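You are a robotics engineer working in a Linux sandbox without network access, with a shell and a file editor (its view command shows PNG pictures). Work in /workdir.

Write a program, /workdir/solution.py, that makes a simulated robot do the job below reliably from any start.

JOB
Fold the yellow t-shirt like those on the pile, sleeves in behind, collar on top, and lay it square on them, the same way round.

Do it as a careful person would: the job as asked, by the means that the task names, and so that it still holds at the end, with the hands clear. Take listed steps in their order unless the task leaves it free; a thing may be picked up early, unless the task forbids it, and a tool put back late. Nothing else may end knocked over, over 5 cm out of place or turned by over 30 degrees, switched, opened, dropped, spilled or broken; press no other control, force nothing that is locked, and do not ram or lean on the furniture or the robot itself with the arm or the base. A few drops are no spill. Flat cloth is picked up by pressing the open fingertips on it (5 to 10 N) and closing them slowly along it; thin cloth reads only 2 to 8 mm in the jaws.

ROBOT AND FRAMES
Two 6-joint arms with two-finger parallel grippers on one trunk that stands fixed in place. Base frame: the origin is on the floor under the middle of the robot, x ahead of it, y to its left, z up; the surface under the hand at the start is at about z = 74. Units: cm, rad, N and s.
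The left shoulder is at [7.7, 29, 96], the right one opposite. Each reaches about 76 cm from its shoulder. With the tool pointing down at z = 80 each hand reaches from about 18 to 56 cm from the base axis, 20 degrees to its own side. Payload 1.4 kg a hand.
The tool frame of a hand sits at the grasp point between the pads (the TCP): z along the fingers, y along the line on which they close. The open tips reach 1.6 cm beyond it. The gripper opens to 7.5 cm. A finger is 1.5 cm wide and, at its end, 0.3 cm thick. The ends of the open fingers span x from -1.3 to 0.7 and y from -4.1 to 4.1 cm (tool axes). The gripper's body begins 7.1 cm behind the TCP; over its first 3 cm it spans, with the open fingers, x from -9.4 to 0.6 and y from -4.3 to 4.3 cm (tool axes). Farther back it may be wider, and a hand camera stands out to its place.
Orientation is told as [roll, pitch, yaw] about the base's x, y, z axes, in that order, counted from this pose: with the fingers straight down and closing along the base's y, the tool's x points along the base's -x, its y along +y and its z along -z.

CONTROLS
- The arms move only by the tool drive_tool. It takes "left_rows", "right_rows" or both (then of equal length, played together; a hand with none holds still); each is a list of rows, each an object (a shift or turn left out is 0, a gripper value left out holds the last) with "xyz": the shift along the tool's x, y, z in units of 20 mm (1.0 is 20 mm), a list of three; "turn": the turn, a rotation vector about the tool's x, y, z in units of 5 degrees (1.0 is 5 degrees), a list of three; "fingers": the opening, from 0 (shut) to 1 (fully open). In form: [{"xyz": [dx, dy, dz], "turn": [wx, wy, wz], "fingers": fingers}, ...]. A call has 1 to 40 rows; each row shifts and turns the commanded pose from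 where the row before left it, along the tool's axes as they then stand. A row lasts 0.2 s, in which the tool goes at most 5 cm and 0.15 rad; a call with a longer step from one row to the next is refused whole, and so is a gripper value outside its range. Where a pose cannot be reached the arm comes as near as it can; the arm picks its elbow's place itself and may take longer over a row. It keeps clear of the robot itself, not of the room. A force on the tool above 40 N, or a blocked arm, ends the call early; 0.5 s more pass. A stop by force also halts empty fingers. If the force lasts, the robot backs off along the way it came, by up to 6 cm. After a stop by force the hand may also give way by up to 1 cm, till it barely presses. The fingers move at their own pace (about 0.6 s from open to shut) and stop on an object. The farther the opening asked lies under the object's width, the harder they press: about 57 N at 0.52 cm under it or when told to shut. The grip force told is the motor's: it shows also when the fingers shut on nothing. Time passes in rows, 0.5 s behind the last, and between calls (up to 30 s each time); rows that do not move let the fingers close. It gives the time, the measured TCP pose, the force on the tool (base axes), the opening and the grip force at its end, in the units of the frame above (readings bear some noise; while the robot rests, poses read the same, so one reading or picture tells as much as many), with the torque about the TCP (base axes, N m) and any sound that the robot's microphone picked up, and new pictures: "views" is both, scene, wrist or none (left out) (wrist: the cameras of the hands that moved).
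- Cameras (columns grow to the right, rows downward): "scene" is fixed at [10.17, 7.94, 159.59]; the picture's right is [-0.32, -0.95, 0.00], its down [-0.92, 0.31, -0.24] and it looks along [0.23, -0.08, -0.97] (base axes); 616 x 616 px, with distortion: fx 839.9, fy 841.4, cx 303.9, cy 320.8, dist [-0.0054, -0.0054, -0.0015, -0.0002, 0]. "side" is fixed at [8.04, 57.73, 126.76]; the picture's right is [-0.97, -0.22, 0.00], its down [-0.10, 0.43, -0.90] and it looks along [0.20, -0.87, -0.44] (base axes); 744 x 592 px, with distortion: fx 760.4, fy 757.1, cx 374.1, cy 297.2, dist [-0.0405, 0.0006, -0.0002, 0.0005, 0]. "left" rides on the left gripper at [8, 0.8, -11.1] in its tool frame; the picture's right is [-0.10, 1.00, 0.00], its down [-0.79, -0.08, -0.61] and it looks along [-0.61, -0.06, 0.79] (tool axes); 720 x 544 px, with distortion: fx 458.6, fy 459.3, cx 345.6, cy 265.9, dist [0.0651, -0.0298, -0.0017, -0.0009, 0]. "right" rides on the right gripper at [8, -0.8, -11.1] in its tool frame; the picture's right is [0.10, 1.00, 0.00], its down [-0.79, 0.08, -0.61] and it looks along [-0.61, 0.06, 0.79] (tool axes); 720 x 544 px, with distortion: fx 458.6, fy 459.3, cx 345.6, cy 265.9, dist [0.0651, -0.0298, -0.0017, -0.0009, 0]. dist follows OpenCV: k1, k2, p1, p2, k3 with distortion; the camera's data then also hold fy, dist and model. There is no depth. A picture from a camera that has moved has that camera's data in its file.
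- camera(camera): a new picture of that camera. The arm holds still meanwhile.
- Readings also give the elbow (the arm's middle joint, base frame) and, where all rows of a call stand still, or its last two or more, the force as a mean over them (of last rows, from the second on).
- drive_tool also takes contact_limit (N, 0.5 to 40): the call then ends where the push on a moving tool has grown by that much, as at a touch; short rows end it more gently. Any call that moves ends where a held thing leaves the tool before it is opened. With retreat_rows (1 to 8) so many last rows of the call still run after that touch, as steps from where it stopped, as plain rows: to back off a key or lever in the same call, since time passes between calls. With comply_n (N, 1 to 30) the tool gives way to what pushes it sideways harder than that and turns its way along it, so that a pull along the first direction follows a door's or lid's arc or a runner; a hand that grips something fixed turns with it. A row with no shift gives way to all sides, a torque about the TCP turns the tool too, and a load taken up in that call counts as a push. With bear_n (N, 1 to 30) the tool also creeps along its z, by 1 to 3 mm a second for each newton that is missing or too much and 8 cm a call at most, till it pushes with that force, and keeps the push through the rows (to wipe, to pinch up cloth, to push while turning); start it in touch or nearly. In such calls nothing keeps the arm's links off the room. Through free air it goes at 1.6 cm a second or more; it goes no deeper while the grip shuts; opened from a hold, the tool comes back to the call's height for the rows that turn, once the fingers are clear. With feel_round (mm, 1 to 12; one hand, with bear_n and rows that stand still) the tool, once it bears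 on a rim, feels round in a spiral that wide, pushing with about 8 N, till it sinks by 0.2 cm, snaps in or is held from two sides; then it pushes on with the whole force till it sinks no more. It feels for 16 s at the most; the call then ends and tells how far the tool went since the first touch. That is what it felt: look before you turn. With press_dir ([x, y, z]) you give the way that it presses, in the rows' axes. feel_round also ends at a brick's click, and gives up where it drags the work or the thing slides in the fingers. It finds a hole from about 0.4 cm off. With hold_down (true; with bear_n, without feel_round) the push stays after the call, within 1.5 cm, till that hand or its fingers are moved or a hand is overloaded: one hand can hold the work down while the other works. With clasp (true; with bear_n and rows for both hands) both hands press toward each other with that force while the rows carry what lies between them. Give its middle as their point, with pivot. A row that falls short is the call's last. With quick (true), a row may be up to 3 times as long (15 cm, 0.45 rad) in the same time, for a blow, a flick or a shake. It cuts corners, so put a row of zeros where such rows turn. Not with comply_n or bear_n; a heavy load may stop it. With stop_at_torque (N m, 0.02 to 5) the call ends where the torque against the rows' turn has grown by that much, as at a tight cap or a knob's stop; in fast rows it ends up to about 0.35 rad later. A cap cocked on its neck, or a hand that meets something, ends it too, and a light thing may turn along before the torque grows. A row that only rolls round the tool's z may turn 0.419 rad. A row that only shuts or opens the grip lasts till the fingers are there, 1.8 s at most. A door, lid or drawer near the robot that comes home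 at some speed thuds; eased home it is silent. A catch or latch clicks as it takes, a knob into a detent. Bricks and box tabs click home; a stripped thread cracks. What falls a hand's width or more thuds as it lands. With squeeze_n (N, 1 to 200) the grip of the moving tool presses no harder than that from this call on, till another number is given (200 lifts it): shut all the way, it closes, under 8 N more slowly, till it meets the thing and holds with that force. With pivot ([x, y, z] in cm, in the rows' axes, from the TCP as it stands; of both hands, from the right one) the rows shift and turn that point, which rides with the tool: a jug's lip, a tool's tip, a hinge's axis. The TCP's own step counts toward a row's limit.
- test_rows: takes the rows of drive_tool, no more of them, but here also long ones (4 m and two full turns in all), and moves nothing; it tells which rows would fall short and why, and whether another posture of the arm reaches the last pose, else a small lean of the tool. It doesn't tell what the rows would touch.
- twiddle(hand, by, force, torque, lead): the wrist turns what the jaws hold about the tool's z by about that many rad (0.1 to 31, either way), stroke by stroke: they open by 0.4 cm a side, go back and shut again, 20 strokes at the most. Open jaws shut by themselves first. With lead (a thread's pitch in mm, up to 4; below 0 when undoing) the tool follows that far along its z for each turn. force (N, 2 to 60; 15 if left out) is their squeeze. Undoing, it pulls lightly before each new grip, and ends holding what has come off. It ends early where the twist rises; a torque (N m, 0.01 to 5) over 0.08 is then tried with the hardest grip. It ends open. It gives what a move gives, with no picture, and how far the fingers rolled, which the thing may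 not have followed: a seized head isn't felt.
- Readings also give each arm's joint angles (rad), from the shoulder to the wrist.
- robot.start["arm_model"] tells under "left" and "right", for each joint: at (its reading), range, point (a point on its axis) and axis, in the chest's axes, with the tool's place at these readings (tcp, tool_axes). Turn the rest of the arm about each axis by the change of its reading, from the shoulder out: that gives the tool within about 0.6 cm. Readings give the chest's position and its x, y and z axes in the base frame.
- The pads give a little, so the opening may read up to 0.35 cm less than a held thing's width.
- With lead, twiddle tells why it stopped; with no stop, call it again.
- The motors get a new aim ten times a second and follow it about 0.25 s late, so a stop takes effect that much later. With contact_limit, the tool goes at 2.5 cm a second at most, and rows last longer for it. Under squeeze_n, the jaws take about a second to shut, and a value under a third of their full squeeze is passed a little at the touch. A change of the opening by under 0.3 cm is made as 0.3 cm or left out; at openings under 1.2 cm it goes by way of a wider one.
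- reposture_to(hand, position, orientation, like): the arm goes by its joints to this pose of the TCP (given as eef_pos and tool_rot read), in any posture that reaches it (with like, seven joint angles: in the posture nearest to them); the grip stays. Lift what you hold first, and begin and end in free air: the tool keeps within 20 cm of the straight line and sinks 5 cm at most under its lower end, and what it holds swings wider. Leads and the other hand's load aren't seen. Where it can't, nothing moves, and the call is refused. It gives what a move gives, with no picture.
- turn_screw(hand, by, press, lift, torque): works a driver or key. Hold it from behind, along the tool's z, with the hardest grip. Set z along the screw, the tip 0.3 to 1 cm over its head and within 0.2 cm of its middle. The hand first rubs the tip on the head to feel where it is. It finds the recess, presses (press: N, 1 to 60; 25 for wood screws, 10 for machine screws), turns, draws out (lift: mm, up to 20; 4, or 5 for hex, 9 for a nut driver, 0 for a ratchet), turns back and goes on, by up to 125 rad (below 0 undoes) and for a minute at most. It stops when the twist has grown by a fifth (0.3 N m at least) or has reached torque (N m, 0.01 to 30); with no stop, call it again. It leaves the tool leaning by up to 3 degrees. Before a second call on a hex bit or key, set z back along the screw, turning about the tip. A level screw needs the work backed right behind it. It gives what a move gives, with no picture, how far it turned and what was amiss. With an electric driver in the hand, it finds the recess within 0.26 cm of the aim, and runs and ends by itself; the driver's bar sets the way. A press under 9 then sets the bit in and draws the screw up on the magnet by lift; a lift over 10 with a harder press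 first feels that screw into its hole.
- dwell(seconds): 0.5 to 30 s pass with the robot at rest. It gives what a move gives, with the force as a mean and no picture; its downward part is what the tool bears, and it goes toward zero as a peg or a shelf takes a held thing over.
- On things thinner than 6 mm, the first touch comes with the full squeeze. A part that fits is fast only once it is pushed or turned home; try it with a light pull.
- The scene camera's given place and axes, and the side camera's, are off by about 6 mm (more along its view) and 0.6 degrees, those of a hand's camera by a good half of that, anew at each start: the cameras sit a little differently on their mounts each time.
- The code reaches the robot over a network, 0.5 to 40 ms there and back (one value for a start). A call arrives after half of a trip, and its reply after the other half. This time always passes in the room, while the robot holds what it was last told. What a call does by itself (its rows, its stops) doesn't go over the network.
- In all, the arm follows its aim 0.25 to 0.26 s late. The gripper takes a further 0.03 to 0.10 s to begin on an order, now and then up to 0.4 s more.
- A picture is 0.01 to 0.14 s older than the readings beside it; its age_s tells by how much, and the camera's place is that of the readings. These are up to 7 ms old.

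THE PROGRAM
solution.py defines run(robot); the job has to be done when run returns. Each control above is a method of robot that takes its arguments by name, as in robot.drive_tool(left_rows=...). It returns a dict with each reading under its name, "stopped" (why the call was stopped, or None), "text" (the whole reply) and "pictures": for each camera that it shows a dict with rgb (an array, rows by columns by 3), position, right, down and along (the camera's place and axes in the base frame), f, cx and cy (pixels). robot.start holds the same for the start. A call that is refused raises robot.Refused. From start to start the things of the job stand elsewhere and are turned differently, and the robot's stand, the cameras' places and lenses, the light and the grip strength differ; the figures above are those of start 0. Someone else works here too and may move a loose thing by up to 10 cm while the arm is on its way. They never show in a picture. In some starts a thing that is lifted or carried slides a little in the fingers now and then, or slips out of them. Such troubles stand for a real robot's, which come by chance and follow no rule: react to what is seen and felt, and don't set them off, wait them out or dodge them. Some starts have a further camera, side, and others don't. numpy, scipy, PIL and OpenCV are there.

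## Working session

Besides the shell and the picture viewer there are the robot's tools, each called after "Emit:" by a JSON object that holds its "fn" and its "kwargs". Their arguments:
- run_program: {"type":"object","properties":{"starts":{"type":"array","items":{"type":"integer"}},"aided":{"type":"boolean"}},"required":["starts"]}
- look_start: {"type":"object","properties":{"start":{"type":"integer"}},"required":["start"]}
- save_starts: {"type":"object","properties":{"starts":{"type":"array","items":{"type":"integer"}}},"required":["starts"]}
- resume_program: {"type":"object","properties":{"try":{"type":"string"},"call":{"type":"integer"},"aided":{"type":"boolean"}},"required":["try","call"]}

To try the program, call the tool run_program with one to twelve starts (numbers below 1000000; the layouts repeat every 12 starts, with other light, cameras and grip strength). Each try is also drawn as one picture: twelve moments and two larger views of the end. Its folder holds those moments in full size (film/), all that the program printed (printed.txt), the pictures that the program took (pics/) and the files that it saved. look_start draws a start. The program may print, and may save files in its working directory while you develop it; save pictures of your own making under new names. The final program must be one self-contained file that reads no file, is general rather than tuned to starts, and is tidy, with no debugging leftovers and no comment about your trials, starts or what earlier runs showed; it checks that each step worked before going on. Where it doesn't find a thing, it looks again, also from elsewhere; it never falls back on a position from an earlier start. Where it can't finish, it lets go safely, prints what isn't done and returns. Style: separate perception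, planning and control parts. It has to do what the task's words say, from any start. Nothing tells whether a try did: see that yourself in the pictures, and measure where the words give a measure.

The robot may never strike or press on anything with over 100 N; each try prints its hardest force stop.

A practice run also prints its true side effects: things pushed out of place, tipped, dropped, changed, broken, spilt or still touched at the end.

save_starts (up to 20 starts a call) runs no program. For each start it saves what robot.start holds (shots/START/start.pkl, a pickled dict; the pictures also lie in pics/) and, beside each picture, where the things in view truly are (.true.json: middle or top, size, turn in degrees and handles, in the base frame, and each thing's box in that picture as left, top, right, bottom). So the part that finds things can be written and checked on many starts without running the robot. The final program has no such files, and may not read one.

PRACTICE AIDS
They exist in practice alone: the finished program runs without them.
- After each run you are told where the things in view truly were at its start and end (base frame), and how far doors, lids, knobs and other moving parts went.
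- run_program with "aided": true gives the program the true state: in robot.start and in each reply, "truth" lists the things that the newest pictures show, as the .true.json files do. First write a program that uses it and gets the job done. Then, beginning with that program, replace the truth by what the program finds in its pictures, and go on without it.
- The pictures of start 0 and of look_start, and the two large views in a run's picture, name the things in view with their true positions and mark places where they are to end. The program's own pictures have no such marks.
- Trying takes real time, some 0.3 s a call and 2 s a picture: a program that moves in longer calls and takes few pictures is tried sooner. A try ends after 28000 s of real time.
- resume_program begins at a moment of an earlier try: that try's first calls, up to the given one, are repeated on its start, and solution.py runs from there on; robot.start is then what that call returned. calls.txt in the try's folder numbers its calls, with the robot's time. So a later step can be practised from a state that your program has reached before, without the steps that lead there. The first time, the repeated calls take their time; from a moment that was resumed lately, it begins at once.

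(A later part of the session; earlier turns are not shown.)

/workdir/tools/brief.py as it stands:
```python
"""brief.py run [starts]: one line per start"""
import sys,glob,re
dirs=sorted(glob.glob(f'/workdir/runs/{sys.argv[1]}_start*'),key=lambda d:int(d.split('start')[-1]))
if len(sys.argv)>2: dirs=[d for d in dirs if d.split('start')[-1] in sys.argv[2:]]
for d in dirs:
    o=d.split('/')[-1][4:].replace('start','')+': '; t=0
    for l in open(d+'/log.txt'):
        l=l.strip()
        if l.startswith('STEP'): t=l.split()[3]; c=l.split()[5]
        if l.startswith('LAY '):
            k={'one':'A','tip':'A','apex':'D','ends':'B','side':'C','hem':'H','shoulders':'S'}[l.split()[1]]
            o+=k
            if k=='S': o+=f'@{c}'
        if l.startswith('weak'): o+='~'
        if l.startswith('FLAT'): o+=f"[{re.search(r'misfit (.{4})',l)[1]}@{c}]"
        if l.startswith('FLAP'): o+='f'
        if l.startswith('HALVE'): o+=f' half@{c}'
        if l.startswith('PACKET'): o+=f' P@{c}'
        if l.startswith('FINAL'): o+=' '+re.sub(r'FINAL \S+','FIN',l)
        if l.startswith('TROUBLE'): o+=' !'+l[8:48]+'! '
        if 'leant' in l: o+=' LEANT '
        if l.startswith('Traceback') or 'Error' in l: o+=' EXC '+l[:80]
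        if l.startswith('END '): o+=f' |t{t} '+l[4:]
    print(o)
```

Emit:
{"fn": "run_program", "kwargs": {"starts": [12,13,14,15,16,17,18,19,20,21,22,23], "aided": true}}

```text
start 12: the program ran to its end; ended at 918 s after 780 calls; force stops 2, the hardest at 87 N; side effects: given tee is still touched; picture: runs/080_start12/film.png
truly, at the start (base frame, cm): yellow t-shirt middle [37.7, 0.4, 76.2], its own corners (two of the hem, then the upper outer ends) [[34.4, -6.1, 75.7], [33.4, -3.0, 74.1], [39.1, -2.1, 74.1], [28.6, 7.7, 74.1]], the middle of its top edge [40.2, 3.3, 74.4], 23% lying open; folded red t-shirt middle [37.9, -35.3, 79.1], turned -109.0 degrees; folded white t-shirt middle [37.3, -36.0, 77.0], turned -108.0 degrees; folded blue t-shirt middle [38.0, -35.6, 75.0], turned -111.0 degrees
truly, at the end (base frame, cm): yellow t-shirt middle [41.2, 0.3, 74.5], its own corners (two of the hem, then the upper outer ends) [[57.7, 14.6, 74.5], [57.3, -3.9, 75.1], [34.0, -15.9, 74.1], [31.8, 21.6, 74.4]], the middle of its top edge [24.3, -0.5, 74.2], 84% lying open; folded red t-shirt middle [37.9, -35.3, 79.1], turned -109.0 degrees; folded white t-shirt middle [37.3, -36.0, 77.0], turned -108.0 degrees; folded blue t-shirt middle [38.0, -35.6, 75.0], turned -111.0 degrees; twine spool middle [35.8, -79.5, 77.7], turned -90.0 degrees; clothes basket middle [63.8, -46.5, 78.2], turned -90.0 degrees

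start 13: the program ran to its end; ended at 921 s after 580 calls; force stops 1, the hardest at 40 N; side effects: none; picture: runs/080_start13/film.png
truly, at the start (base frame, cm): yellow t-shirt middle [38.3, 8.4, 76.2], its own corners (two of the hem, then the upper outer ends) [[33.2, 3.2, 75.7], [33.1, 6.4, 74.1], [38.9, 5.5, 74.1], [31.7, 18.0, 74.1]], the middle of its top edge [41.5, 10.4, 74.4], 23% lying open; folded red t-shirt middle [33.9, -22.0, 79.1], turned -93.0 degrees; folded white t-shirt middle [33.8, -22.7, 77.0], turned -92.0 degrees; folded blue t-shirt middle [34.3, -22.1, 75.0], turned -95.0 degrees
truly, at the end (base frame, cm): yellow t-shirt middle [40.4, 10.6, 74.5], its own corners (two of the hem, then the upper outer ends) [[59.0, 22.4, 74.2], [59.2, -4.1, 74.8], [33.7, -9.0, 74.1], [33.3, 31.5, 74.1]], the middle of its top edge [24.5, 11.2, 74.2], 89% lying open; folded red t-shirt middle [33.9, -22.2, 79.1], turned -92.0 degrees; folded white t-shirt middle [33.9, -22.7, 77.0], turned -92.0 degrees; folded blue t-shirt middle [34.3, -22.2, 75.0], turned -95.0 degrees

start 14: the program ran to its end; ended at 921 s after 540 calls; force stops 0; side effects: none; picture: runs/080_start14/film.png
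truly, at the start (base frame, cm): yellow t-shirt middle [36.7, 1.5, 76.2], its own corners (two of the hem, then the upper outer ends) [[32.2, -4.2, 75.7], [31.8, -1.0, 74.1], [37.6, -1.3, 74.1], [29.4, 10.5, 74.1]], the middle of its top edge [39.8, 3.7, 74.4], 23% lying open; folded red t-shirt middle [31.5, -24.2, 79.1], turned -86.0 degrees; folded white t-shirt middle [31.4, -24.6, 77.0], turned -85.0 degrees; folded blue t-shirt middle [32.0, -24.2, 75.0], turned -88.0 degrees
truly, at the end (base frame, cm): yellow t-shirt middle [41.9, 5.5, 75.3], its own corners (two of the hem, then the upper outer ends) [[32.2, 27.8, 75.9], [44.9, 9.9, 74.5], [43.8, -7.5, 74.1], [48.7, -0.1, 77.0]], the middle of its top edge [54.5, 0.7, 74.2], 43% lying open

start 15: the program ran to its end; ended at 934 s after 609 calls; force stops 0; side effects: none; picture: runs/080_start15/film.png
truly, at the start (base frame, cm): yellow t-shirt middle [43.5, 0.5, 76.2], its own corners (two of the hem, then the upper outer ends) [[36.8, -2.3, 75.7], [38.0, 0.7, 74.1], [43.0, -2.4, 74.1], [41.3, 11.9, 74.1]], the middle of its top edge [47.3, 1.0, 74.4], 23% lying open; folded red t-shirt middle [40.1, -31.5, 79.1], turned -122.0 degrees; folded white t-shirt middle [39.2, -32.0, 77.0], turned -120.0 degrees; folded blue t-shirt middle [39.9, -31.6, 75.0], turned -123.0 degrees
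truly, at the end (base frame, cm): yellow t-shirt middle [36.4, 3.8, 74.4], its own corners (two of the hem, then the upper outer ends) [[18.3, 17.9, 74.0], [42.2, 25.4, 74.5], [60.1, 1.6, 74.8], [27.2, -10.3, 75.9]], the middle of its top edge [41.0, -11.9, 74.2], 88% lying open; folded red t-shirt middle [40.1, -31.5, 79.1], turned -122.0 degrees; folded blue t-shirt middle [39.9, -31.6, 75.0], turned -123.0 degrees

start 16: the program ran to its end; ended at 914 s after 613 calls; force stops 0; side effects: none; picture: runs/080_start16/film.png
truly, at the start (base frame, cm): yellow t-shirt middle [45.9, -14.9, 76.2], its own corners (two of the hem, then the upper outer ends) [[39.6, -18.5, 75.7], [40.5, -15.4, 74.1], [45.8, -17.8, 74.1], [42.4, -3.8, 74.1]], the middle of its top edge [49.6, -14.0, 74.4], 23% lying open; folded red t-shirt middle [36.3, -36.4, 79.1], turned -85.0 degrees; folded white t-shirt middle [36.2, -36.8, 77.0], turned -84.0 degrees; folded blue t-shirt middle [36.8, -36.3, 75.0], turned -87.0 degrees
truly, at the end (base frame, cm): yellow t-shirt middle [34.5, 5.5, 74.8], its own corners (two of the hem, then the upper outer ends) [[36.5, 9.5, 74.7], [27.2, -12.3, 74.6], [48.4, -9.3, 74.8], [38.9, 13.3, 75.6]], the middle of its top edge [46.9, 12.4, 75.1], 59% lying open; folded red t-shirt middle [36.3, -36.4, 79.1], turned -85.0 degrees; folded white t-shirt middle [36.2, -36.8, 77.0], turned -84.0 degrees; folded blue t-shirt middle [36.8, -36.3, 75.0], turned -87.0 degrees

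start 17: the program ran to its end; ended at 944 s after 638 calls; force stops 0; side effects: none; picture: runs/080_start17/film.png
truly, at the start (base frame, cm): yellow t-shirt middle [38.1, -11.4, 76.2], its own corners (two of the hem, then the upper outer ends) [[31.6, -14.7, 75.7], [32.6, -11.6, 74.1], [37.8, -14.3, 74.1], [35.1, -0.2, 74.1]], the middle of its top edge [41.9, -10.6, 74.4], 24% lying open; folded red t-shirt middle [29.7, -39.1, 79.1], turned -88.0 degrees; folded white t-shirt middle [29.7, -39.6, 77.0], turned -87.0 degrees; folded blue t-shirt middle [30.2, -39.1, 75.0], turned -90.0 degrees
truly, at the end (base frame, cm): yellow t-shirt middle [42.5, 2.4, 74.6], its own corners (two of the hem, then the upper outer ends) [[56.1, 14.2, 76.2], [59.7, -5.1, 74.9], [37.0, -19.1, 74.8], [33.2, 22.0, 74.2]], the middle of its top edge [25.6, 1.0, 74.2], 84% lying open; folded red t-shirt middle [29.7, -39.1, 79.1], turned -88.0 degrees; folded white t-shirt middle [29.7, -39.6, 77.0], turned -87.0 degrees; folded blue t-shirt middle [30.2, -39.1, 75.0], turned -90.0 degrees

start 18: the program ran to its end; ended at 938 s after 606 calls; force stops 0; side effects: none; picture: runs/080_start18/film.png
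truly, at the start (base frame, cm): yellow t-shirt middle [45.7, -0.8, 76.2], its own corners (two of the hem, then the upper outer ends) [[38.6, -2.6, 75.7], [40.2, 0.2, 74.1], [44.8, -3.5, 74.1], [45.1, 10.9, 74.1]], the middle of its top edge [49.5, -0.8, 74.4], 23% lying open; folded red t-shirt middle [50.0, -23.7, 79.1], turned -111.0 degrees; folded white t-shirt middle [49.4, -24.3, 77.0], turned -110.0 degrees; folded blue t-shirt middle [50.0, -24.0, 75.0], turned -113.0 degrees
truly, at the end (base frame, cm): yellow t-shirt middle [45.8, 10.6, 74.8], its own corners (two of the hem, then the upper outer ends) [[63.6, 21.2, 74.4], [63.7, -3.2, 75.1], [41.1, -7.9, 74.8], [38.7, 23.6, 74.1]], the middle of its top edge [35.9, 10.7, 75.6], 80% lying open; folded red t-shirt middle [50.0, -23.7, 79.1], turned -111.0 degrees; folded white t-shirt middle [49.4, -24.3, 77.0], turned -110.0 degrees; folded blue t-shirt middle [50.0, -24.0, 75.0], turned -113.0 degrees

start 19: the program ran to its end; ended at 315 s after 214 calls; force stops 0; side effects: none; picture: runs/080_start19/film.png
truly, at the start (base frame, cm): yellow t-shirt middle [30.5, -5.9, 76.2], its own corners (two of the hem, then the upper outer ends) [[24.7, -10.2, 75.7], [25.1, -7.1, 74.1], [30.7, -8.8, 74.1], [25.7, 4.6, 74.1]], the middle of its top edge [34.1, -4.5, 74.4], 23% lying open; folded red t-shirt middle [32.6, -25.4, 79.1], turned -91.0 degrees; folded white t-shirt middle [32.5, -26.1, 77.0], turned -90.0 degrees; folded blue t-shirt middle [33.0, -25.5, 75.0], turned -93.0 degrees
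truly, at the end (base frame, cm): yellow t-shirt middle [45.1, 32.4, 74.7], its own corners (two of the hem, then the upper outer ends) [[49.8, 51.2, 74.2], [64.1, 35.6, 74.2], [54.3, 14.9, 74.1], [29.8, 38.5, 76.5]], the middle of its top edge [32.4, 21.6, 74.2], 77% lying open

start 20: the program ran to its end; ended at 904 s after 600 calls; force stops 0; side effects: none; picture: runs/080_start20/film.png
truly, at the start (base frame, cm): yellow t-shirt middle [40.1, 8.4, 76.2], its own corners (two of the hem, then the upper outer ends) [[35.5, 2.8, 75.7], [35.2, 6.0, 74.1], [41.0, 5.6, 74.1], [32.8, 17.4, 74.1]], the middle of its top edge [43.2, 10.6, 74.4], 23% lying open; folded red t-shirt middle [47.6, -25.7, 79.1], turned -97.0 degrees; folded white t-shirt middle [47.4, -26.3, 77.0], turned -96.0 degrees; folded blue t-shirt middle [47.9, -25.8, 75.0], turned -99.0 degrees
truly, at the end (base frame, cm): yellow t-shirt middle [41.6, 7.1, 74.6], its own corners (two of the hem, then the upper outer ends) [[60.6, 19.6, 74.2], [56.8, -5.3, 74.3], [34.9, -12.6, 74.7], [36.1, 25.7, 74.7]], the middle of its top edge [26.4, 6.9, 74.5], 88% lying open; folded red t-shirt middle [47.6, -25.7, 79.1], turned -97.0 degrees; folded white t-shirt middle [47.4, -26.3, 77.0], turned -96.0 degrees; folded blue t-shirt middle [47.9, -25.8, 75.0], turned -99.0 degrees; twine spool middle [45.8, -69.5, 77.7], turned -90.0 degrees

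start 21: the program ran to its end; ended at 932 s after 643 calls; force stops 0; side effects: none; picture: runs/080_start21/film.png
truly, at the start (base frame, cm): yellow t-shirt middle [52.8, 6.5, 76.2], its own corners (two of the hem, then the upper outer ends) [[46.9, 2.3, 75.7], [47.4, 5.4, 74.1], [53.0, 3.6, 74.1], [48.2, 17.1, 74.1]], the middle of its top edge [56.4, 7.8, 74.4], 23% lying open; folded red t-shirt middle [43.4, -25.6, 79.1], turned -90.0 degrees; folded white t-shirt middle [43.4, -26.3, 77.0], turned -89.0 degrees; folded blue t-shirt middle [43.9, -25.7, 75.0], turned -91.0 degrees
truly, at the end (base frame, cm): yellow t-shirt middle [47.4, 6.7, 74.6], its own corners (two of the hem, then the upper outer ends) [[63.9, 13.0, 76.0], [63.0, -0.7, 76.4], [38.7, -14.0, 74.7], [41.4, 27.9, 75.7]], the middle of its top edge [30.1, 7.4, 74.2], 80% lying open; folded red t-shirt middle [43.4, -25.6, 79.1], turned -90.0 degrees; folded white t-shirt middle [43.4, -26.3, 77.0], turned -89.0 degrees; folded blue t-shirt middle [43.9, -25.7, 75.0], turned -91.0 degrees

start 22: the program ran to its end; ended at 1028 s after 456 calls; force stops 0; side effects: none; picture: runs/080_start22/film.png
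truly, at the start (base frame, cm): yellow t-shirt middle [50.9, 33.1, 76.2], its own corners (two of the hem, then the upper outer ends) [[45.5, 28.3, 75.7], [45.7, 31.5, 74.1], [51.4, 30.3, 74.1], [45.0, 43.2, 74.1]], the middle of its top edge [54.3, 34.9, 74.4], 23% lying open; folded red t-shirt middle [51.7, -7.2, 79.1], turned -61.0 degrees; folded white t-shirt middle [51.8, -8.0, 77.0], turned -60.0 degrees; folded blue t-shirt middle [52.0, -7.1, 75.0], turned -63.0 degrees
truly, at the end (base frame, cm): yellow t-shirt middle [50.4, 24.0, 74.6], its own corners (two of the hem, then the upper outer ends) [[73.3, 32.2, 74.2], [62.4, 8.0, 74.3], [33.3, 7.5, 75.1], [51.6, 40.8, 74.6]], the middle of its top edge [43.4, 26.6, 74.6], 80% lying open; twine spool middle [55.8, -49.5, 77.7], turned -90.0 degrees

start 23: the program ran to its end; ended at 910 s after 556 calls; force stops 0; side effects: none; picture: runs/080_start23/film.png
truly, at the start (base frame, cm): yellow t-shirt middle [30.7, 9.6, 76.2], its own corners (two of the hem, then the upper outer ends) [[27.5, 3.1, 75.7], [26.5, 6.1, 74.1], [32.2, 7.2, 74.1], [21.5, 16.7, 74.1]], the middle of its top edge [33.2, 12.5, 74.4], 24% lying open; folded red t-shirt middle [59.1, -8.7, 79.1], turned -27.0 degrees; folded white t-shirt middle [59.3, -8.9, 77.0], turned -26.0 degrees; folded blue t-shirt middle [59.0, -8.1, 75.0], turned -29.0 degrees
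truly, at the end (base frame, cm): yellow t-shirt middle [33.8, 30.5, 74.8], its own corners (two of the hem, then the upper outer ends) [[24.5, 9.3, 74.5], [24.7, 22.7, 74.2], [26.2, 53.9, 74.6], [49.5, 18.1, 74.8]], the middle of its top edge [45.0, 40.8, 74.2], 63% lying open
```

```bash
cd /workdir && python3 tools/brief.py 080
```

```text
12: AABDS@165[0.66@190]HS@225[0.48@253]HS@288[0.70@313]DAAB~CCS@490[0.31@513]ff~ !a move ended early: stopped in row 2 (le!  !no safe way for the arms!  !no safe way for the arms!  !no safe way for the arms!  !no safe way for the arms!  !no safe way for the arms!  !no safe way for the arms!  !no safe way for the arms!  !no safe way for the arms!  !no safe way for the arms!  !no safe way for the arms!  !no safe way for the arms!  !no safe way for the arms!  !no safe way for the arms!  !no safe way for the arms!  !no safe way for the arms!  !no safe way for the arms!  !no safe way for the arms!  !no safe way for the arms!  !no safe way for the arms!  !no safe way for the arms!  !no safe way for the arms!  !no safe way for the arms!  !no safe way for the arms!  !no safe way for the arms!  !no safe way for the arms!  !no safe way for the arms!  !no safe way for the arms!  !no safe way for the arms!  !no safe way for the arms!  !no safe way for the arms!  !no safe way for the arms!  !no safe way for the arms!  !no safe way for the arms!  !no safe way for the arms!  !no safe way for the arms!  !no safe way for the arms!  !no safe way for the arms!  !no safe way for the arms!  !no safe way for the arms!  !no safe way for the arms!  !no safe way for the arms!  !no safe way for the arms!  !no safe way for the arms!  !no safe way for the arms!  !no safe way for the arms!  !no safe way for the arms!  !no safe way for the arms!  !no safe way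 for the arms!  !no safe way for the arms!  !no safe way for the arms!  !no safe way for the arms!  !no safe way for the arms!  !no safe way for the arms!  !no safe way for the arms!  !no safe way for the arms!  !no safe way for the arms!  !no safe way for the arms!  !no safe way for the arms!  !no safe way for the arms!  !no safe way for the arms!  !no safe way for the arms!  !no safe way for the arms!  !no safe way for the arms!  !no safe way for the arms!  !no safe way for the arms!  !no safe way for the arms!  !no safe way for the arms!  !no safe way for the arms!  !no safe way for the arms!  !no safe way for the arms!  !no safe way for the arms!  !no safe way for the arms!  !no safe way for the arms!  !no safe way for the arms!  !no safe way for the arms!  !no safe way for the arms!  !no safe way for the arms!  !no safe way for the arms!  |t842.5 cpu 173 real 2584
13: AAB~CH~ !a move ended early: stopped in row 15 (r! AABDS@269[0.56@291]S@294[0.34@316]ffff half@370 P@390 !the shirt is not folded neatly! AABD !a move ended early: stopped in row 22 (r! AABS@555 |t921.0 cpu 95 real 2745
14: AABCDCCCDAABCCCCCCDAA |t920.8 cpu 107 real 2699
15: AABDC~~~ !a move ended early: row 1 (row 1: the ar! CDHS@287[2.11@312]DAABH~S@429[0.72@453]HS@477[0.68@503]HS@528[0.91@552]DD |t934.0 cpu 111 real 2653
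16: AABC~S@187~~~ !a pinch took no hold! S@226[2.03@259]HS@294[0.58@326]HS@369[1.72@403]DD~~~AAS@540[2.37@569]D |t913.9 cpu 108 real 2313
17: AABS@141[0.70@177]CS@220[1.03@249]HDD~~~ !a pinch took no hold! AABCHS@519[0.83@550]S@565[0.39@601]ff |t943.8 cpu 117 real 2331
18: AABHS@165[2.02@190]HS@214[0.80@241]HS@267[1.65@291]DD~~~ !a pinch took no hold! AABS@463[1.92@491]H~S@520[1.99@548]HS@573 |t938.3 cpu 105 real 2429
19: AABDHC !no safe way for the arms!  !no safe way for the arms!  !no safe way for the arms!  !no safe way for the arms!  !no safe way for the arms!  !no safe way for the arms!  !no safe way for the arms!  !no safe way for the arms!  !no safe way for the arms!  !no safe way for the arms!  !no safe way for the arms!  !no safe way for the arms!  !no safe way for the arms!  !no safe way for the arms!  !no safe way for the arms!  !no safe way for the arms!  !no safe way for the arms!  !no safe way for the arms!  !no safe way for the arms!  !no safe way for the arms!  !no safe way for the arms!  !no safe way for the arms!  !no safe way for the arms!  !no safe way for the arms!  !no safe way for the arms!  !no safe way for the arms!  !no safe way for the arms!  !no safe way for the arms!  !no safe way for the arms!  !no safe way for the arms!  !no safe way for the arms!  !no safe way for the arms!  !no safe way for the arms!  !no safe way for the arms!  !no safe way for the arms!  !no safe way for the arms!  !no safe way for the arms!  !no safe way for the arms!  !no safe way for the arms!  !no safe way for the arms!  !no safe way for the arms!  !no safe way for the arms!  !no safe way for the arms!  !no safe way for the arms!  !no safe way for the arms!  !no safe way for the arms!  !no safe way for the arms!  !no safe way for the arms!  !no safe way for the arms!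  !no safe way for the arms!  !no safe way for the arms!  !no safe way for the arms!  !no safe way for the arms!  !no safe way for the arms!  !no safe way for the arms!  !no safe way for the arms!  !no safe way for the arms!  !no safe way for the arms!  !no safe way for the arms!  !no safe way for the arms!  !no safe way for the arms!  !no safe way for the arms!  !no safe way for the arms!  !no safe way for the arms!  !no safe way for the arms!  !no safe way for the arms!  !no safe way for the arms!  !no safe way for the arms!  !no safe way for the arms!  !no safe way for the arms!  !no safe way for the arms!  !no safe way for the arms!  !no safe way for the arms!  !no safe way for the arms!  !no safe way for the arms!  !no safe way for the arms!  !no safe way for the arms!  !no safe way for the arms!  !no safe way for the arms!  !no safe way for the arms!  !no safe way for the arms!  !no safe way for the arms!  !no safe way for the arms!  !no safe way for the arms!  !no safe way for the arms!  !no safe way for the arms!  !no safe way for the arms!  !no safe way for the arms!  !no safe way for the arms!  !no safe way for the arms!  !no safe way for the arms!  !no safe way for the arms!  |t315.1 cpu 298 real 1146
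20: AABS@141[0.39@176]f~fff !the sides are not folded in neatly! AABDH~DAAB~~~ !a pinch took no hold! BHS@568[0.77@593] |t904.1 cpu 96 real 2274
21: AABHCS@222[1.73@267]HS@310~~[1.37@348]HDDAABCS@565[0.28@606]ff |t932.1 cpu 106 real 2283
22: AABDAABS@261[0.82@300]DS@328[1.80@367]C !no safe way for the arms! C !no safe way for the arms! C !no safe way for the arms! C !no safe way for the arms! C !no safe way for the arms! C !no safe way for the arms! C !no safe way for the arms! C !no safe way for the arms! C !no safe way for the arms! C !no safe way for the arms! C !no safe way for the arms! C !no safe way for the arms! C !no safe way for the arms! C !no safe way for the arms! C !no safe way for the arms! C !no safe way for the arms! C !no safe way for the arms! C !no safe way for the arms! C !no safe way for the arms! C !no safe way for the arms! C !no safe way for the arms! C !no safe way for the arms! C !no safe way for the arms! C !no safe way for the arms! C !no safe way for the arms! C !no safe way for the arms! C !no safe way for the arms! C !no safe way for the arms! C !no safe way for the arms! C !no safe way for the arms! C !no safe way for the arms! C !no safe way for the arms! C !no safe way for the arms! C !no safe way for the arms! C !no safe way for the arms! C !no safe way for the arms! C !no safe way for the arms! C !no safe way for the arms! C !no safe way for the arms! C !no safe way for the arms! C !no safe way for the arms! C !no safe way for the arms! C !no safe way for the arms! C !no safe way for the arms! C !no safe way for the arms! C !no safe way for the arms! C !no safe way for the arms! C !no safe way for the arms! C !no safe way for the arms! C !no safe way for the arms! C !no safe way for the arms! C !no safe way for the arms! C !no safe way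 for the arms! C !no safe way for the arms! C !no safe way for the arms! C !no safe way for the arms! C !no safe way for the arms! C !no safe way for the arms! C !no safe way for the arms! C !no safe way for the arms! C !no safe way for the arms! C !no safe way for the arms! C !no safe way for the arms! C !no safe way for the arms! C !no safe way for the arms! C !no safe way for the arms! C !no safe way for the arms! C !no safe way for the arms! C !no safe way for the arms! C !no safe way for the arms! C !no safe way for the arms! C !no safe way for the arms! C !no safe way for the arms! C !no safe way for the arms! C !no safe way for the arms! C !no safe way for the arms! C !no safe way for the arms! C !no safe way for the arms! C !no safe way for the arms! C !no safe way for the arms! C !no safe way for the arms! C !no safe way for the arms! C !no safe way for the arms! C !no safe way for the arms! C !no safe way for the arms! C !no safe way for the arms!  |t557.7 cpu 547 real 2185
23: AAB~~~ !a pinch took no hold! BC !no safe way for the arms! AABDCS@285[1.37@307]DAABCC !no safe way for the arms! AABC~ !a move ended early: row 1 (row 1: the ar! C !no safe way for the arms! C !no safe way for the arms! C !no safe way for the arms! C !no safe way for the arms!  |t909.5 cpu 124 real 2398
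```

```bash
cd /workdir && cat tools/tops.py tools/brief.py && cat dev/devtools.py
```

```text
"""tops.py run [starts] : sheet of surveys, one row per start"""
import sys,glob,pickle,cv2,numpy as np,re,os
sys.path.insert(0,'/workdir/tools'); from sheet import sheet
def render(f,size=62,marks=True,res=0.15):
    d=pickle.load(open(f,'rb')); im=d['colours']; st=d['step']; n=int(size/st)
    c=np.argwhere(d['classes']==3); ctr=(c.min(0)+c.max(0))//2 if len(c) else np.array(im.shape[:2])//2
    P=np.pad(im,((n,n),(n,n),(0,0))); lo=ctr-n//2; o=P[lo[0]+n:lo[0]+2*n,lo[1]+n:lo[1]+2*n][::-1,::-1,::-1].copy(); low=d['low']+lo*st
    o=np.clip(o*(150/max(np.percentile(o[...,2],90),60)),0,255).astype(np.uint8)
    px=lambda p:(int(n-1-(p[1]-low[1])/st),int(n-1-(p[0]-low[0])/st))
    for v in range(-60,100,10):
        cv2.putText(o,str(v),(px([0,v])[0]-8,n-3),0,0.35,(255,255,255)); cv2.putText(o,str(v),(0,px([v,0])[1]+3),0,0.35,(255,255,255))
    y=[t for t in (d['truth'] or []) if 'yellow' in t['name']]; lab=''
    if y and marks:
        for p,col in zip(y[0]['own_corners']+[y[0]['neck']],[(0,0,255)]*2+[(255,0,0)]*2+[(255,255,255)]): cv2.circle(o,px(p),4,col,1 if p[2]<74.35 else 2)
        lab=str(y[0]['lies_open'])
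    for p in d.get('marks',[]): cv2.drawMarker(o,px(p),(255,0,255),cv2.MARKER_CROSS,10,2)
    return o,lab
if __name__=='__main__':
    run=sys.argv[1]; w=int(os.environ.get('W',250)); size=float(os.environ.get('S',56)); sel=os.environ.get('K')
    dirs=sorted(glob.glob(f'/workdir/runs/{run}_start*'),key=lambda d:int(d.split('start')[-1]))
    if len(sys.argv)>2: dirs=[d for d in dirs if d.split('start')[-1] in sys.argv[2:]]
    rows=[eval(f"sorted(glob.glob(d+'/top*.pkl'))[{sel or ':'}]") for d in dirs]; m=max(map(len,rows)); T=[];L=[]
    cols=int(os.environ.get('C',0))
    for d,r in zip(dirs,rows):
        for k in range(len(r) if cols else m):
            if k<len(r): o,lab=render(r[k],size); T.append(o); L.append(d.split('start')[-1]+':'+r[k][-6:-4]+' '+lab)
            else: T.append(np.zeros((9,9,3),np.uint8)); L.append('')
    sheet(T,cols or m,w,'/workdir/v/a.jpg',L)
"""brief.py run [starts]: one line per start"""
import sys,glob,re
dirs=sorted(glob.glob(f'/workdir/runs/{sys.argv[1]}_start*'),key=lambda d:int(d.split('start')[-1]))
if len(sys.argv)>2: dirs=[d for d in dirs if d.split('start')[-1] in sys.argv[2:]]
for d in dirs:
    o=d.split('/')[-1][4:].replace('start','')+': '; t=0
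    for l in open(d+'/log.txt'):
        l=l.strip()
        if l.startswith('STEP'): t=l.split()[3]; c=l.split()[5]
        if l.startswith('LAY '):
            k={'one':'A','tip':'A','apex':'D','ends':'B','side':'C','hem':'H','shoulders':'S'}[l.split()[1]]
            o+=k
            if k=='S': o+=f'@{c}'
        if l.startswith('weak'): o+='~'
        if l.startswith('FLAT'): o+=f"[{re.search(r'misfit (.{4})',l)[1]}@{c}]"
        if l.startswith('FLAP'): o+='f'
        if l.startswith('HALVE'): o+=f' half@{c}'
        if l.startswith('PACKET'): o+=f' P@{c}'
        if l.startswith('FINAL'): o+=' '+re.sub(r'FINAL \S+','FIN',l)
        if l.startswith('TROUBLE'): o+=' !'+l[8:48]+'! '
        if 'leant' in l: o+=' LEANT '
        if l.startswith('Traceback') or 'Error' in l: o+=' EXC '+l[:80]
        if l.startswith('END '): o+=f' |t{t} '+l[4:]
    print(o)
import json,glob,time,os,pickle,numpy as np,cv2
from scipy.spatial.transform import Rotation as _R
np.set_printoptions(precision=1,suppress=True,linewidth=250,legacy='1.25')
_log=None; _t=[time.time()]; T0=time.time(); N=[0]
def log(*a):
    global _log
    if not os.getcwd().startswith('/workdir/runs'): return print(*a)
    if _log is None: _log=open('log.txt','a')
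    print(*a,file=_log,flush=True)
def truth(arms,name='yellow'):
    for t in arms.reading.get('truth',[]):
        if name in t['name']: return t
def tlog(arms):
    y=truth(arms)
    if y: log('  T',y['own_corners'],y['neck'],y['lies_open'],y['top_z']); return np.array(y['own_corners']),np.array(y['neck'])
def trace(arms,reply,hands):
    H=('left','right')
    with open('cmd.jsonl','a') as f: f.write(json.dumps({'t':arms.reading['time_s'],'p':{h:arms.read_pose(h)[0].tolist() for h in H},'sent':{h:[arms.sent[h][0].tolist(),arms.sent[h][1].tolist()] for h in H}})+'\n')
    o=f"t={reply['time_s']} ({time.time()-_t[0]:.0f}s)"; _t[0]=time.time()
    for h in hands:
        p,R=arms.pose(h); c,C=arms.told[h]
        o+=f" {h[0]}:{p} e{p-c} {np.degrees(np.linalg.norm(_R.from_matrix(R@C.T).as_rotvec())):.1f}d F{arms.force(h).round(0)} w{arms.opening(h)}"
    ex={k[:150]:str(v)[:100] for k,v in reply.items() if k not in arms.robot.start and k not in('pictures','truth','text') and not any(w in k for w in('allow','mean','stop'))}
    log(o.replace('  ',' '),(reply['stopped'] or '')[:80].replace('the force on the tool changed by as much as was asked','touch'),ex or '')
def dump(arms,top):
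    N[0]+=1; tlog(arms)
    cl=top.cloth
    if not cl.any(): return
    c=np.argwhere(cl); lo=np.maximum(c.min(0)-60,0); hi=c.max(0)+60; sl=(slice(lo[0],hi[0]),slice(lo[1],hi[1]))
    pickle.dump(dict(low=top.grid.place(lo),step=top.grid.step,height=top.height,classes=top.classes[sl],pattern=top.pattern[sl].astype(np.float16),colours=top.colours[sl],truth=arms.reading.get('truth'),t=arms.reading['time_s']),open(f'top{N[0]:02d}.pkl','wb'))
    log('  SURVEY',N[0],'area',round(top.grid.area(cl)),'t',arms.reading['time_s'],'cpu',round(time.process_time()),'real',round(time.time()-T0))
def mark(points):
    f=f'top{N[0]:02d}.pkl'
    if os.path.exists(f): d=pickle.load(open(f,'rb')); d['marks']=points; pickle.dump(d,open(f,'wb'))
def save_state(**k): pickle.dump(k,open('state.pkl','wb'))
def resume(arms):
    H=('left','right'); found=None
    if arms.reading['time_s']>0:
        best=9
        for f in sorted(glob.glob(f'/workdir/runs/*_start{start_no()}/cmd.jsonl')):
            for l in open(f):
                e=json.loads(l)
                if 'sent' in e and abs(e['t']-arms.reading['time_s'])<20:
                    d=max(np.abs(np.array(e['p'][h])-arms.read_pose(h)[0]).max() for h in H)+0.01*abs(e['t']-arms.reading['time_s'])
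                    if d<=best: best=d; arms.sent={h:(np.array(e['sent'][h][0]),np.array(e['sent'][h][1])) for h in H}; found=f
        log('match',round(best,2))
        log('resumed',found)
        st=pickle.load(open(os.path.dirname(found)+'/state.pkl','rb')); pickle.dump(st,open('state.pkl','wb'))
        if len(st['errors']['left'])==12: st['errors']=pickle.load(open(f'/workdir/dev/err{start_no()}.pkl','rb'))
        arms.calibration.adopt(st['errors']); arms.recalibrate()
        return st
def start_of(robot):
    return robot.start if 'arm_model' in robot.start else pickle.load(open(f'/workdir/shots/{start_no() if start_no()<60 else 0}/start.pkl','rb'))
def start_no(): return int(os.getcwd().split('start')[-1].split('_')[0])
def overlay(view,pts,name,marks=()):
    im=view.rgb[...,::-1].copy()
    for p in view.project(pts):
        if abs(p).max()<2000: cv2.circle(im,tuple(int(x) for x in p),1,(255,0,255),-1)
    for m in marks: cv2.drawMarker(im,tuple(int(x) for x in view.project(np.asarray(m))),(255,255,0),cv2.MARKER_CROSS,14,1)
    cv2.imwrite(name,im)
def show(f):
    o=f'({f.origin[0]:.1f},{f.origin[1]:.1f},{np.degrees(f.turn)%360:.0f})'
    if hasattr(f,'folds'): o+=' folds'+str([(round(np.degrees(a)%360),round(float(d),1)) for a,d in f.folds])+f' misfit {f.misfit:.2f}'
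    if hasattr(f,'size'): o+=f' size {f.size} h{f.height} fill {f.filled:.2f} stray {f.stray:.1f}'
    return o
def _pack(x): return (type(x).__name__,dict(x.__dict__)) if hasattr(x,'origin') else x
def _unpack(x,G): return G[x[0]](**x[1]) if isinstance(x,tuple) else x
KEYS=('lane','lays','flaps','expected','hem','deeper','refusals'); CFG={'stop':(),'max_t':1e9,'steps':99}
def calls():
    return CFG.get('calls',0)
def checkpoint(job,step):
    t=job.arms.reading['time_s']; log('STEP',step.__name__,'t',t,'call',calls())
    st=dict(step=step.__name__,errors=job.arms.calibration.errors,seen=job.room.seen,pile=_pack(job.room.pile),sent=job.arms.sent,t=t,call=calls(),
            p={h:job.arms.read_pose(h)[0] for h in('left','right')},**{k:_pack(getattr(job,k)) for k in KEYS})
    pickle.dump(st,open(f'state{calls():04d}.pkl','wb')); CFG['steps']-=1
    return step.__name__ in CFG['stop'] or t>CFG['max_t'] or CFG['steps']<0
def restore(job):
    A=job.arms; t=A.reading['time_s']
    class Counting:
        def __init__(s,r): s.r=r
        def __getattr__(s,k):
            f=getattr(s.r,k)
            if not callable(f) or k=='Refused': return f
            def g(**kw): CFG['calls']=calls()+1; return f(**kw)
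            return g
    A.robot=Counting(A.robot)
    if t==0: return None
    best=(9,)
    for f in sorted(glob.glob(f'/workdir/runs/*_start{start_no()}/state0*.pkl')):
        s=pickle.load(open(f,'rb')); d=max(np.abs(s['p'][h]-A.read_pose(h)[0]).max() for h in s['p'])+0.1*abs(s['t']-t)
        if d<best[0]-1e-6: best=(d,f,s)
    d,f,s=best; log('resumed',f,round(d,2)); G=type(job).__init__.__globals__; CFG['calls']=s['call']
    A.sent={h:(v[0]+A.read_pose(h)[0]-s['p'][h],v[1]) for h,v in s['sent'].items()}; A.calibration.adopt(s['errors']); A.recalibrate(); job.room.seen=s['seen']; job.room.pile=_unpack(s['pile'],G); job.room.update()
    for k in KEYS:
        if k in s: setattr(job,k,_unpack(s[k],G))
    return getattr(job,{'fold_side':'fold_sides'}.get(s['step'],s['step']))
def variant(first): return int(os.path.basename(os.getcwd())[:3])-first
def start_of(robot):
    if 'arm_model' in robot.start:
        if os.getcwd().startswith('/workdir/runs'): pickle.dump({k:v for k,v in robot.start.items() if k in('arm_model','chest position')},open(f'/workdir/dev/models/{start_no()}.pkl','wb'))
        return robot.start
    return pickle.load(open(f'/workdir/dev/models/{start_no()}.pkl','rb'))

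def snap(arms):
    if not CFG.get('snap'): return
    for c in CFG['snap']:
        try: arms.robot.camera(camera=c)
        except Exception as e: pass
```

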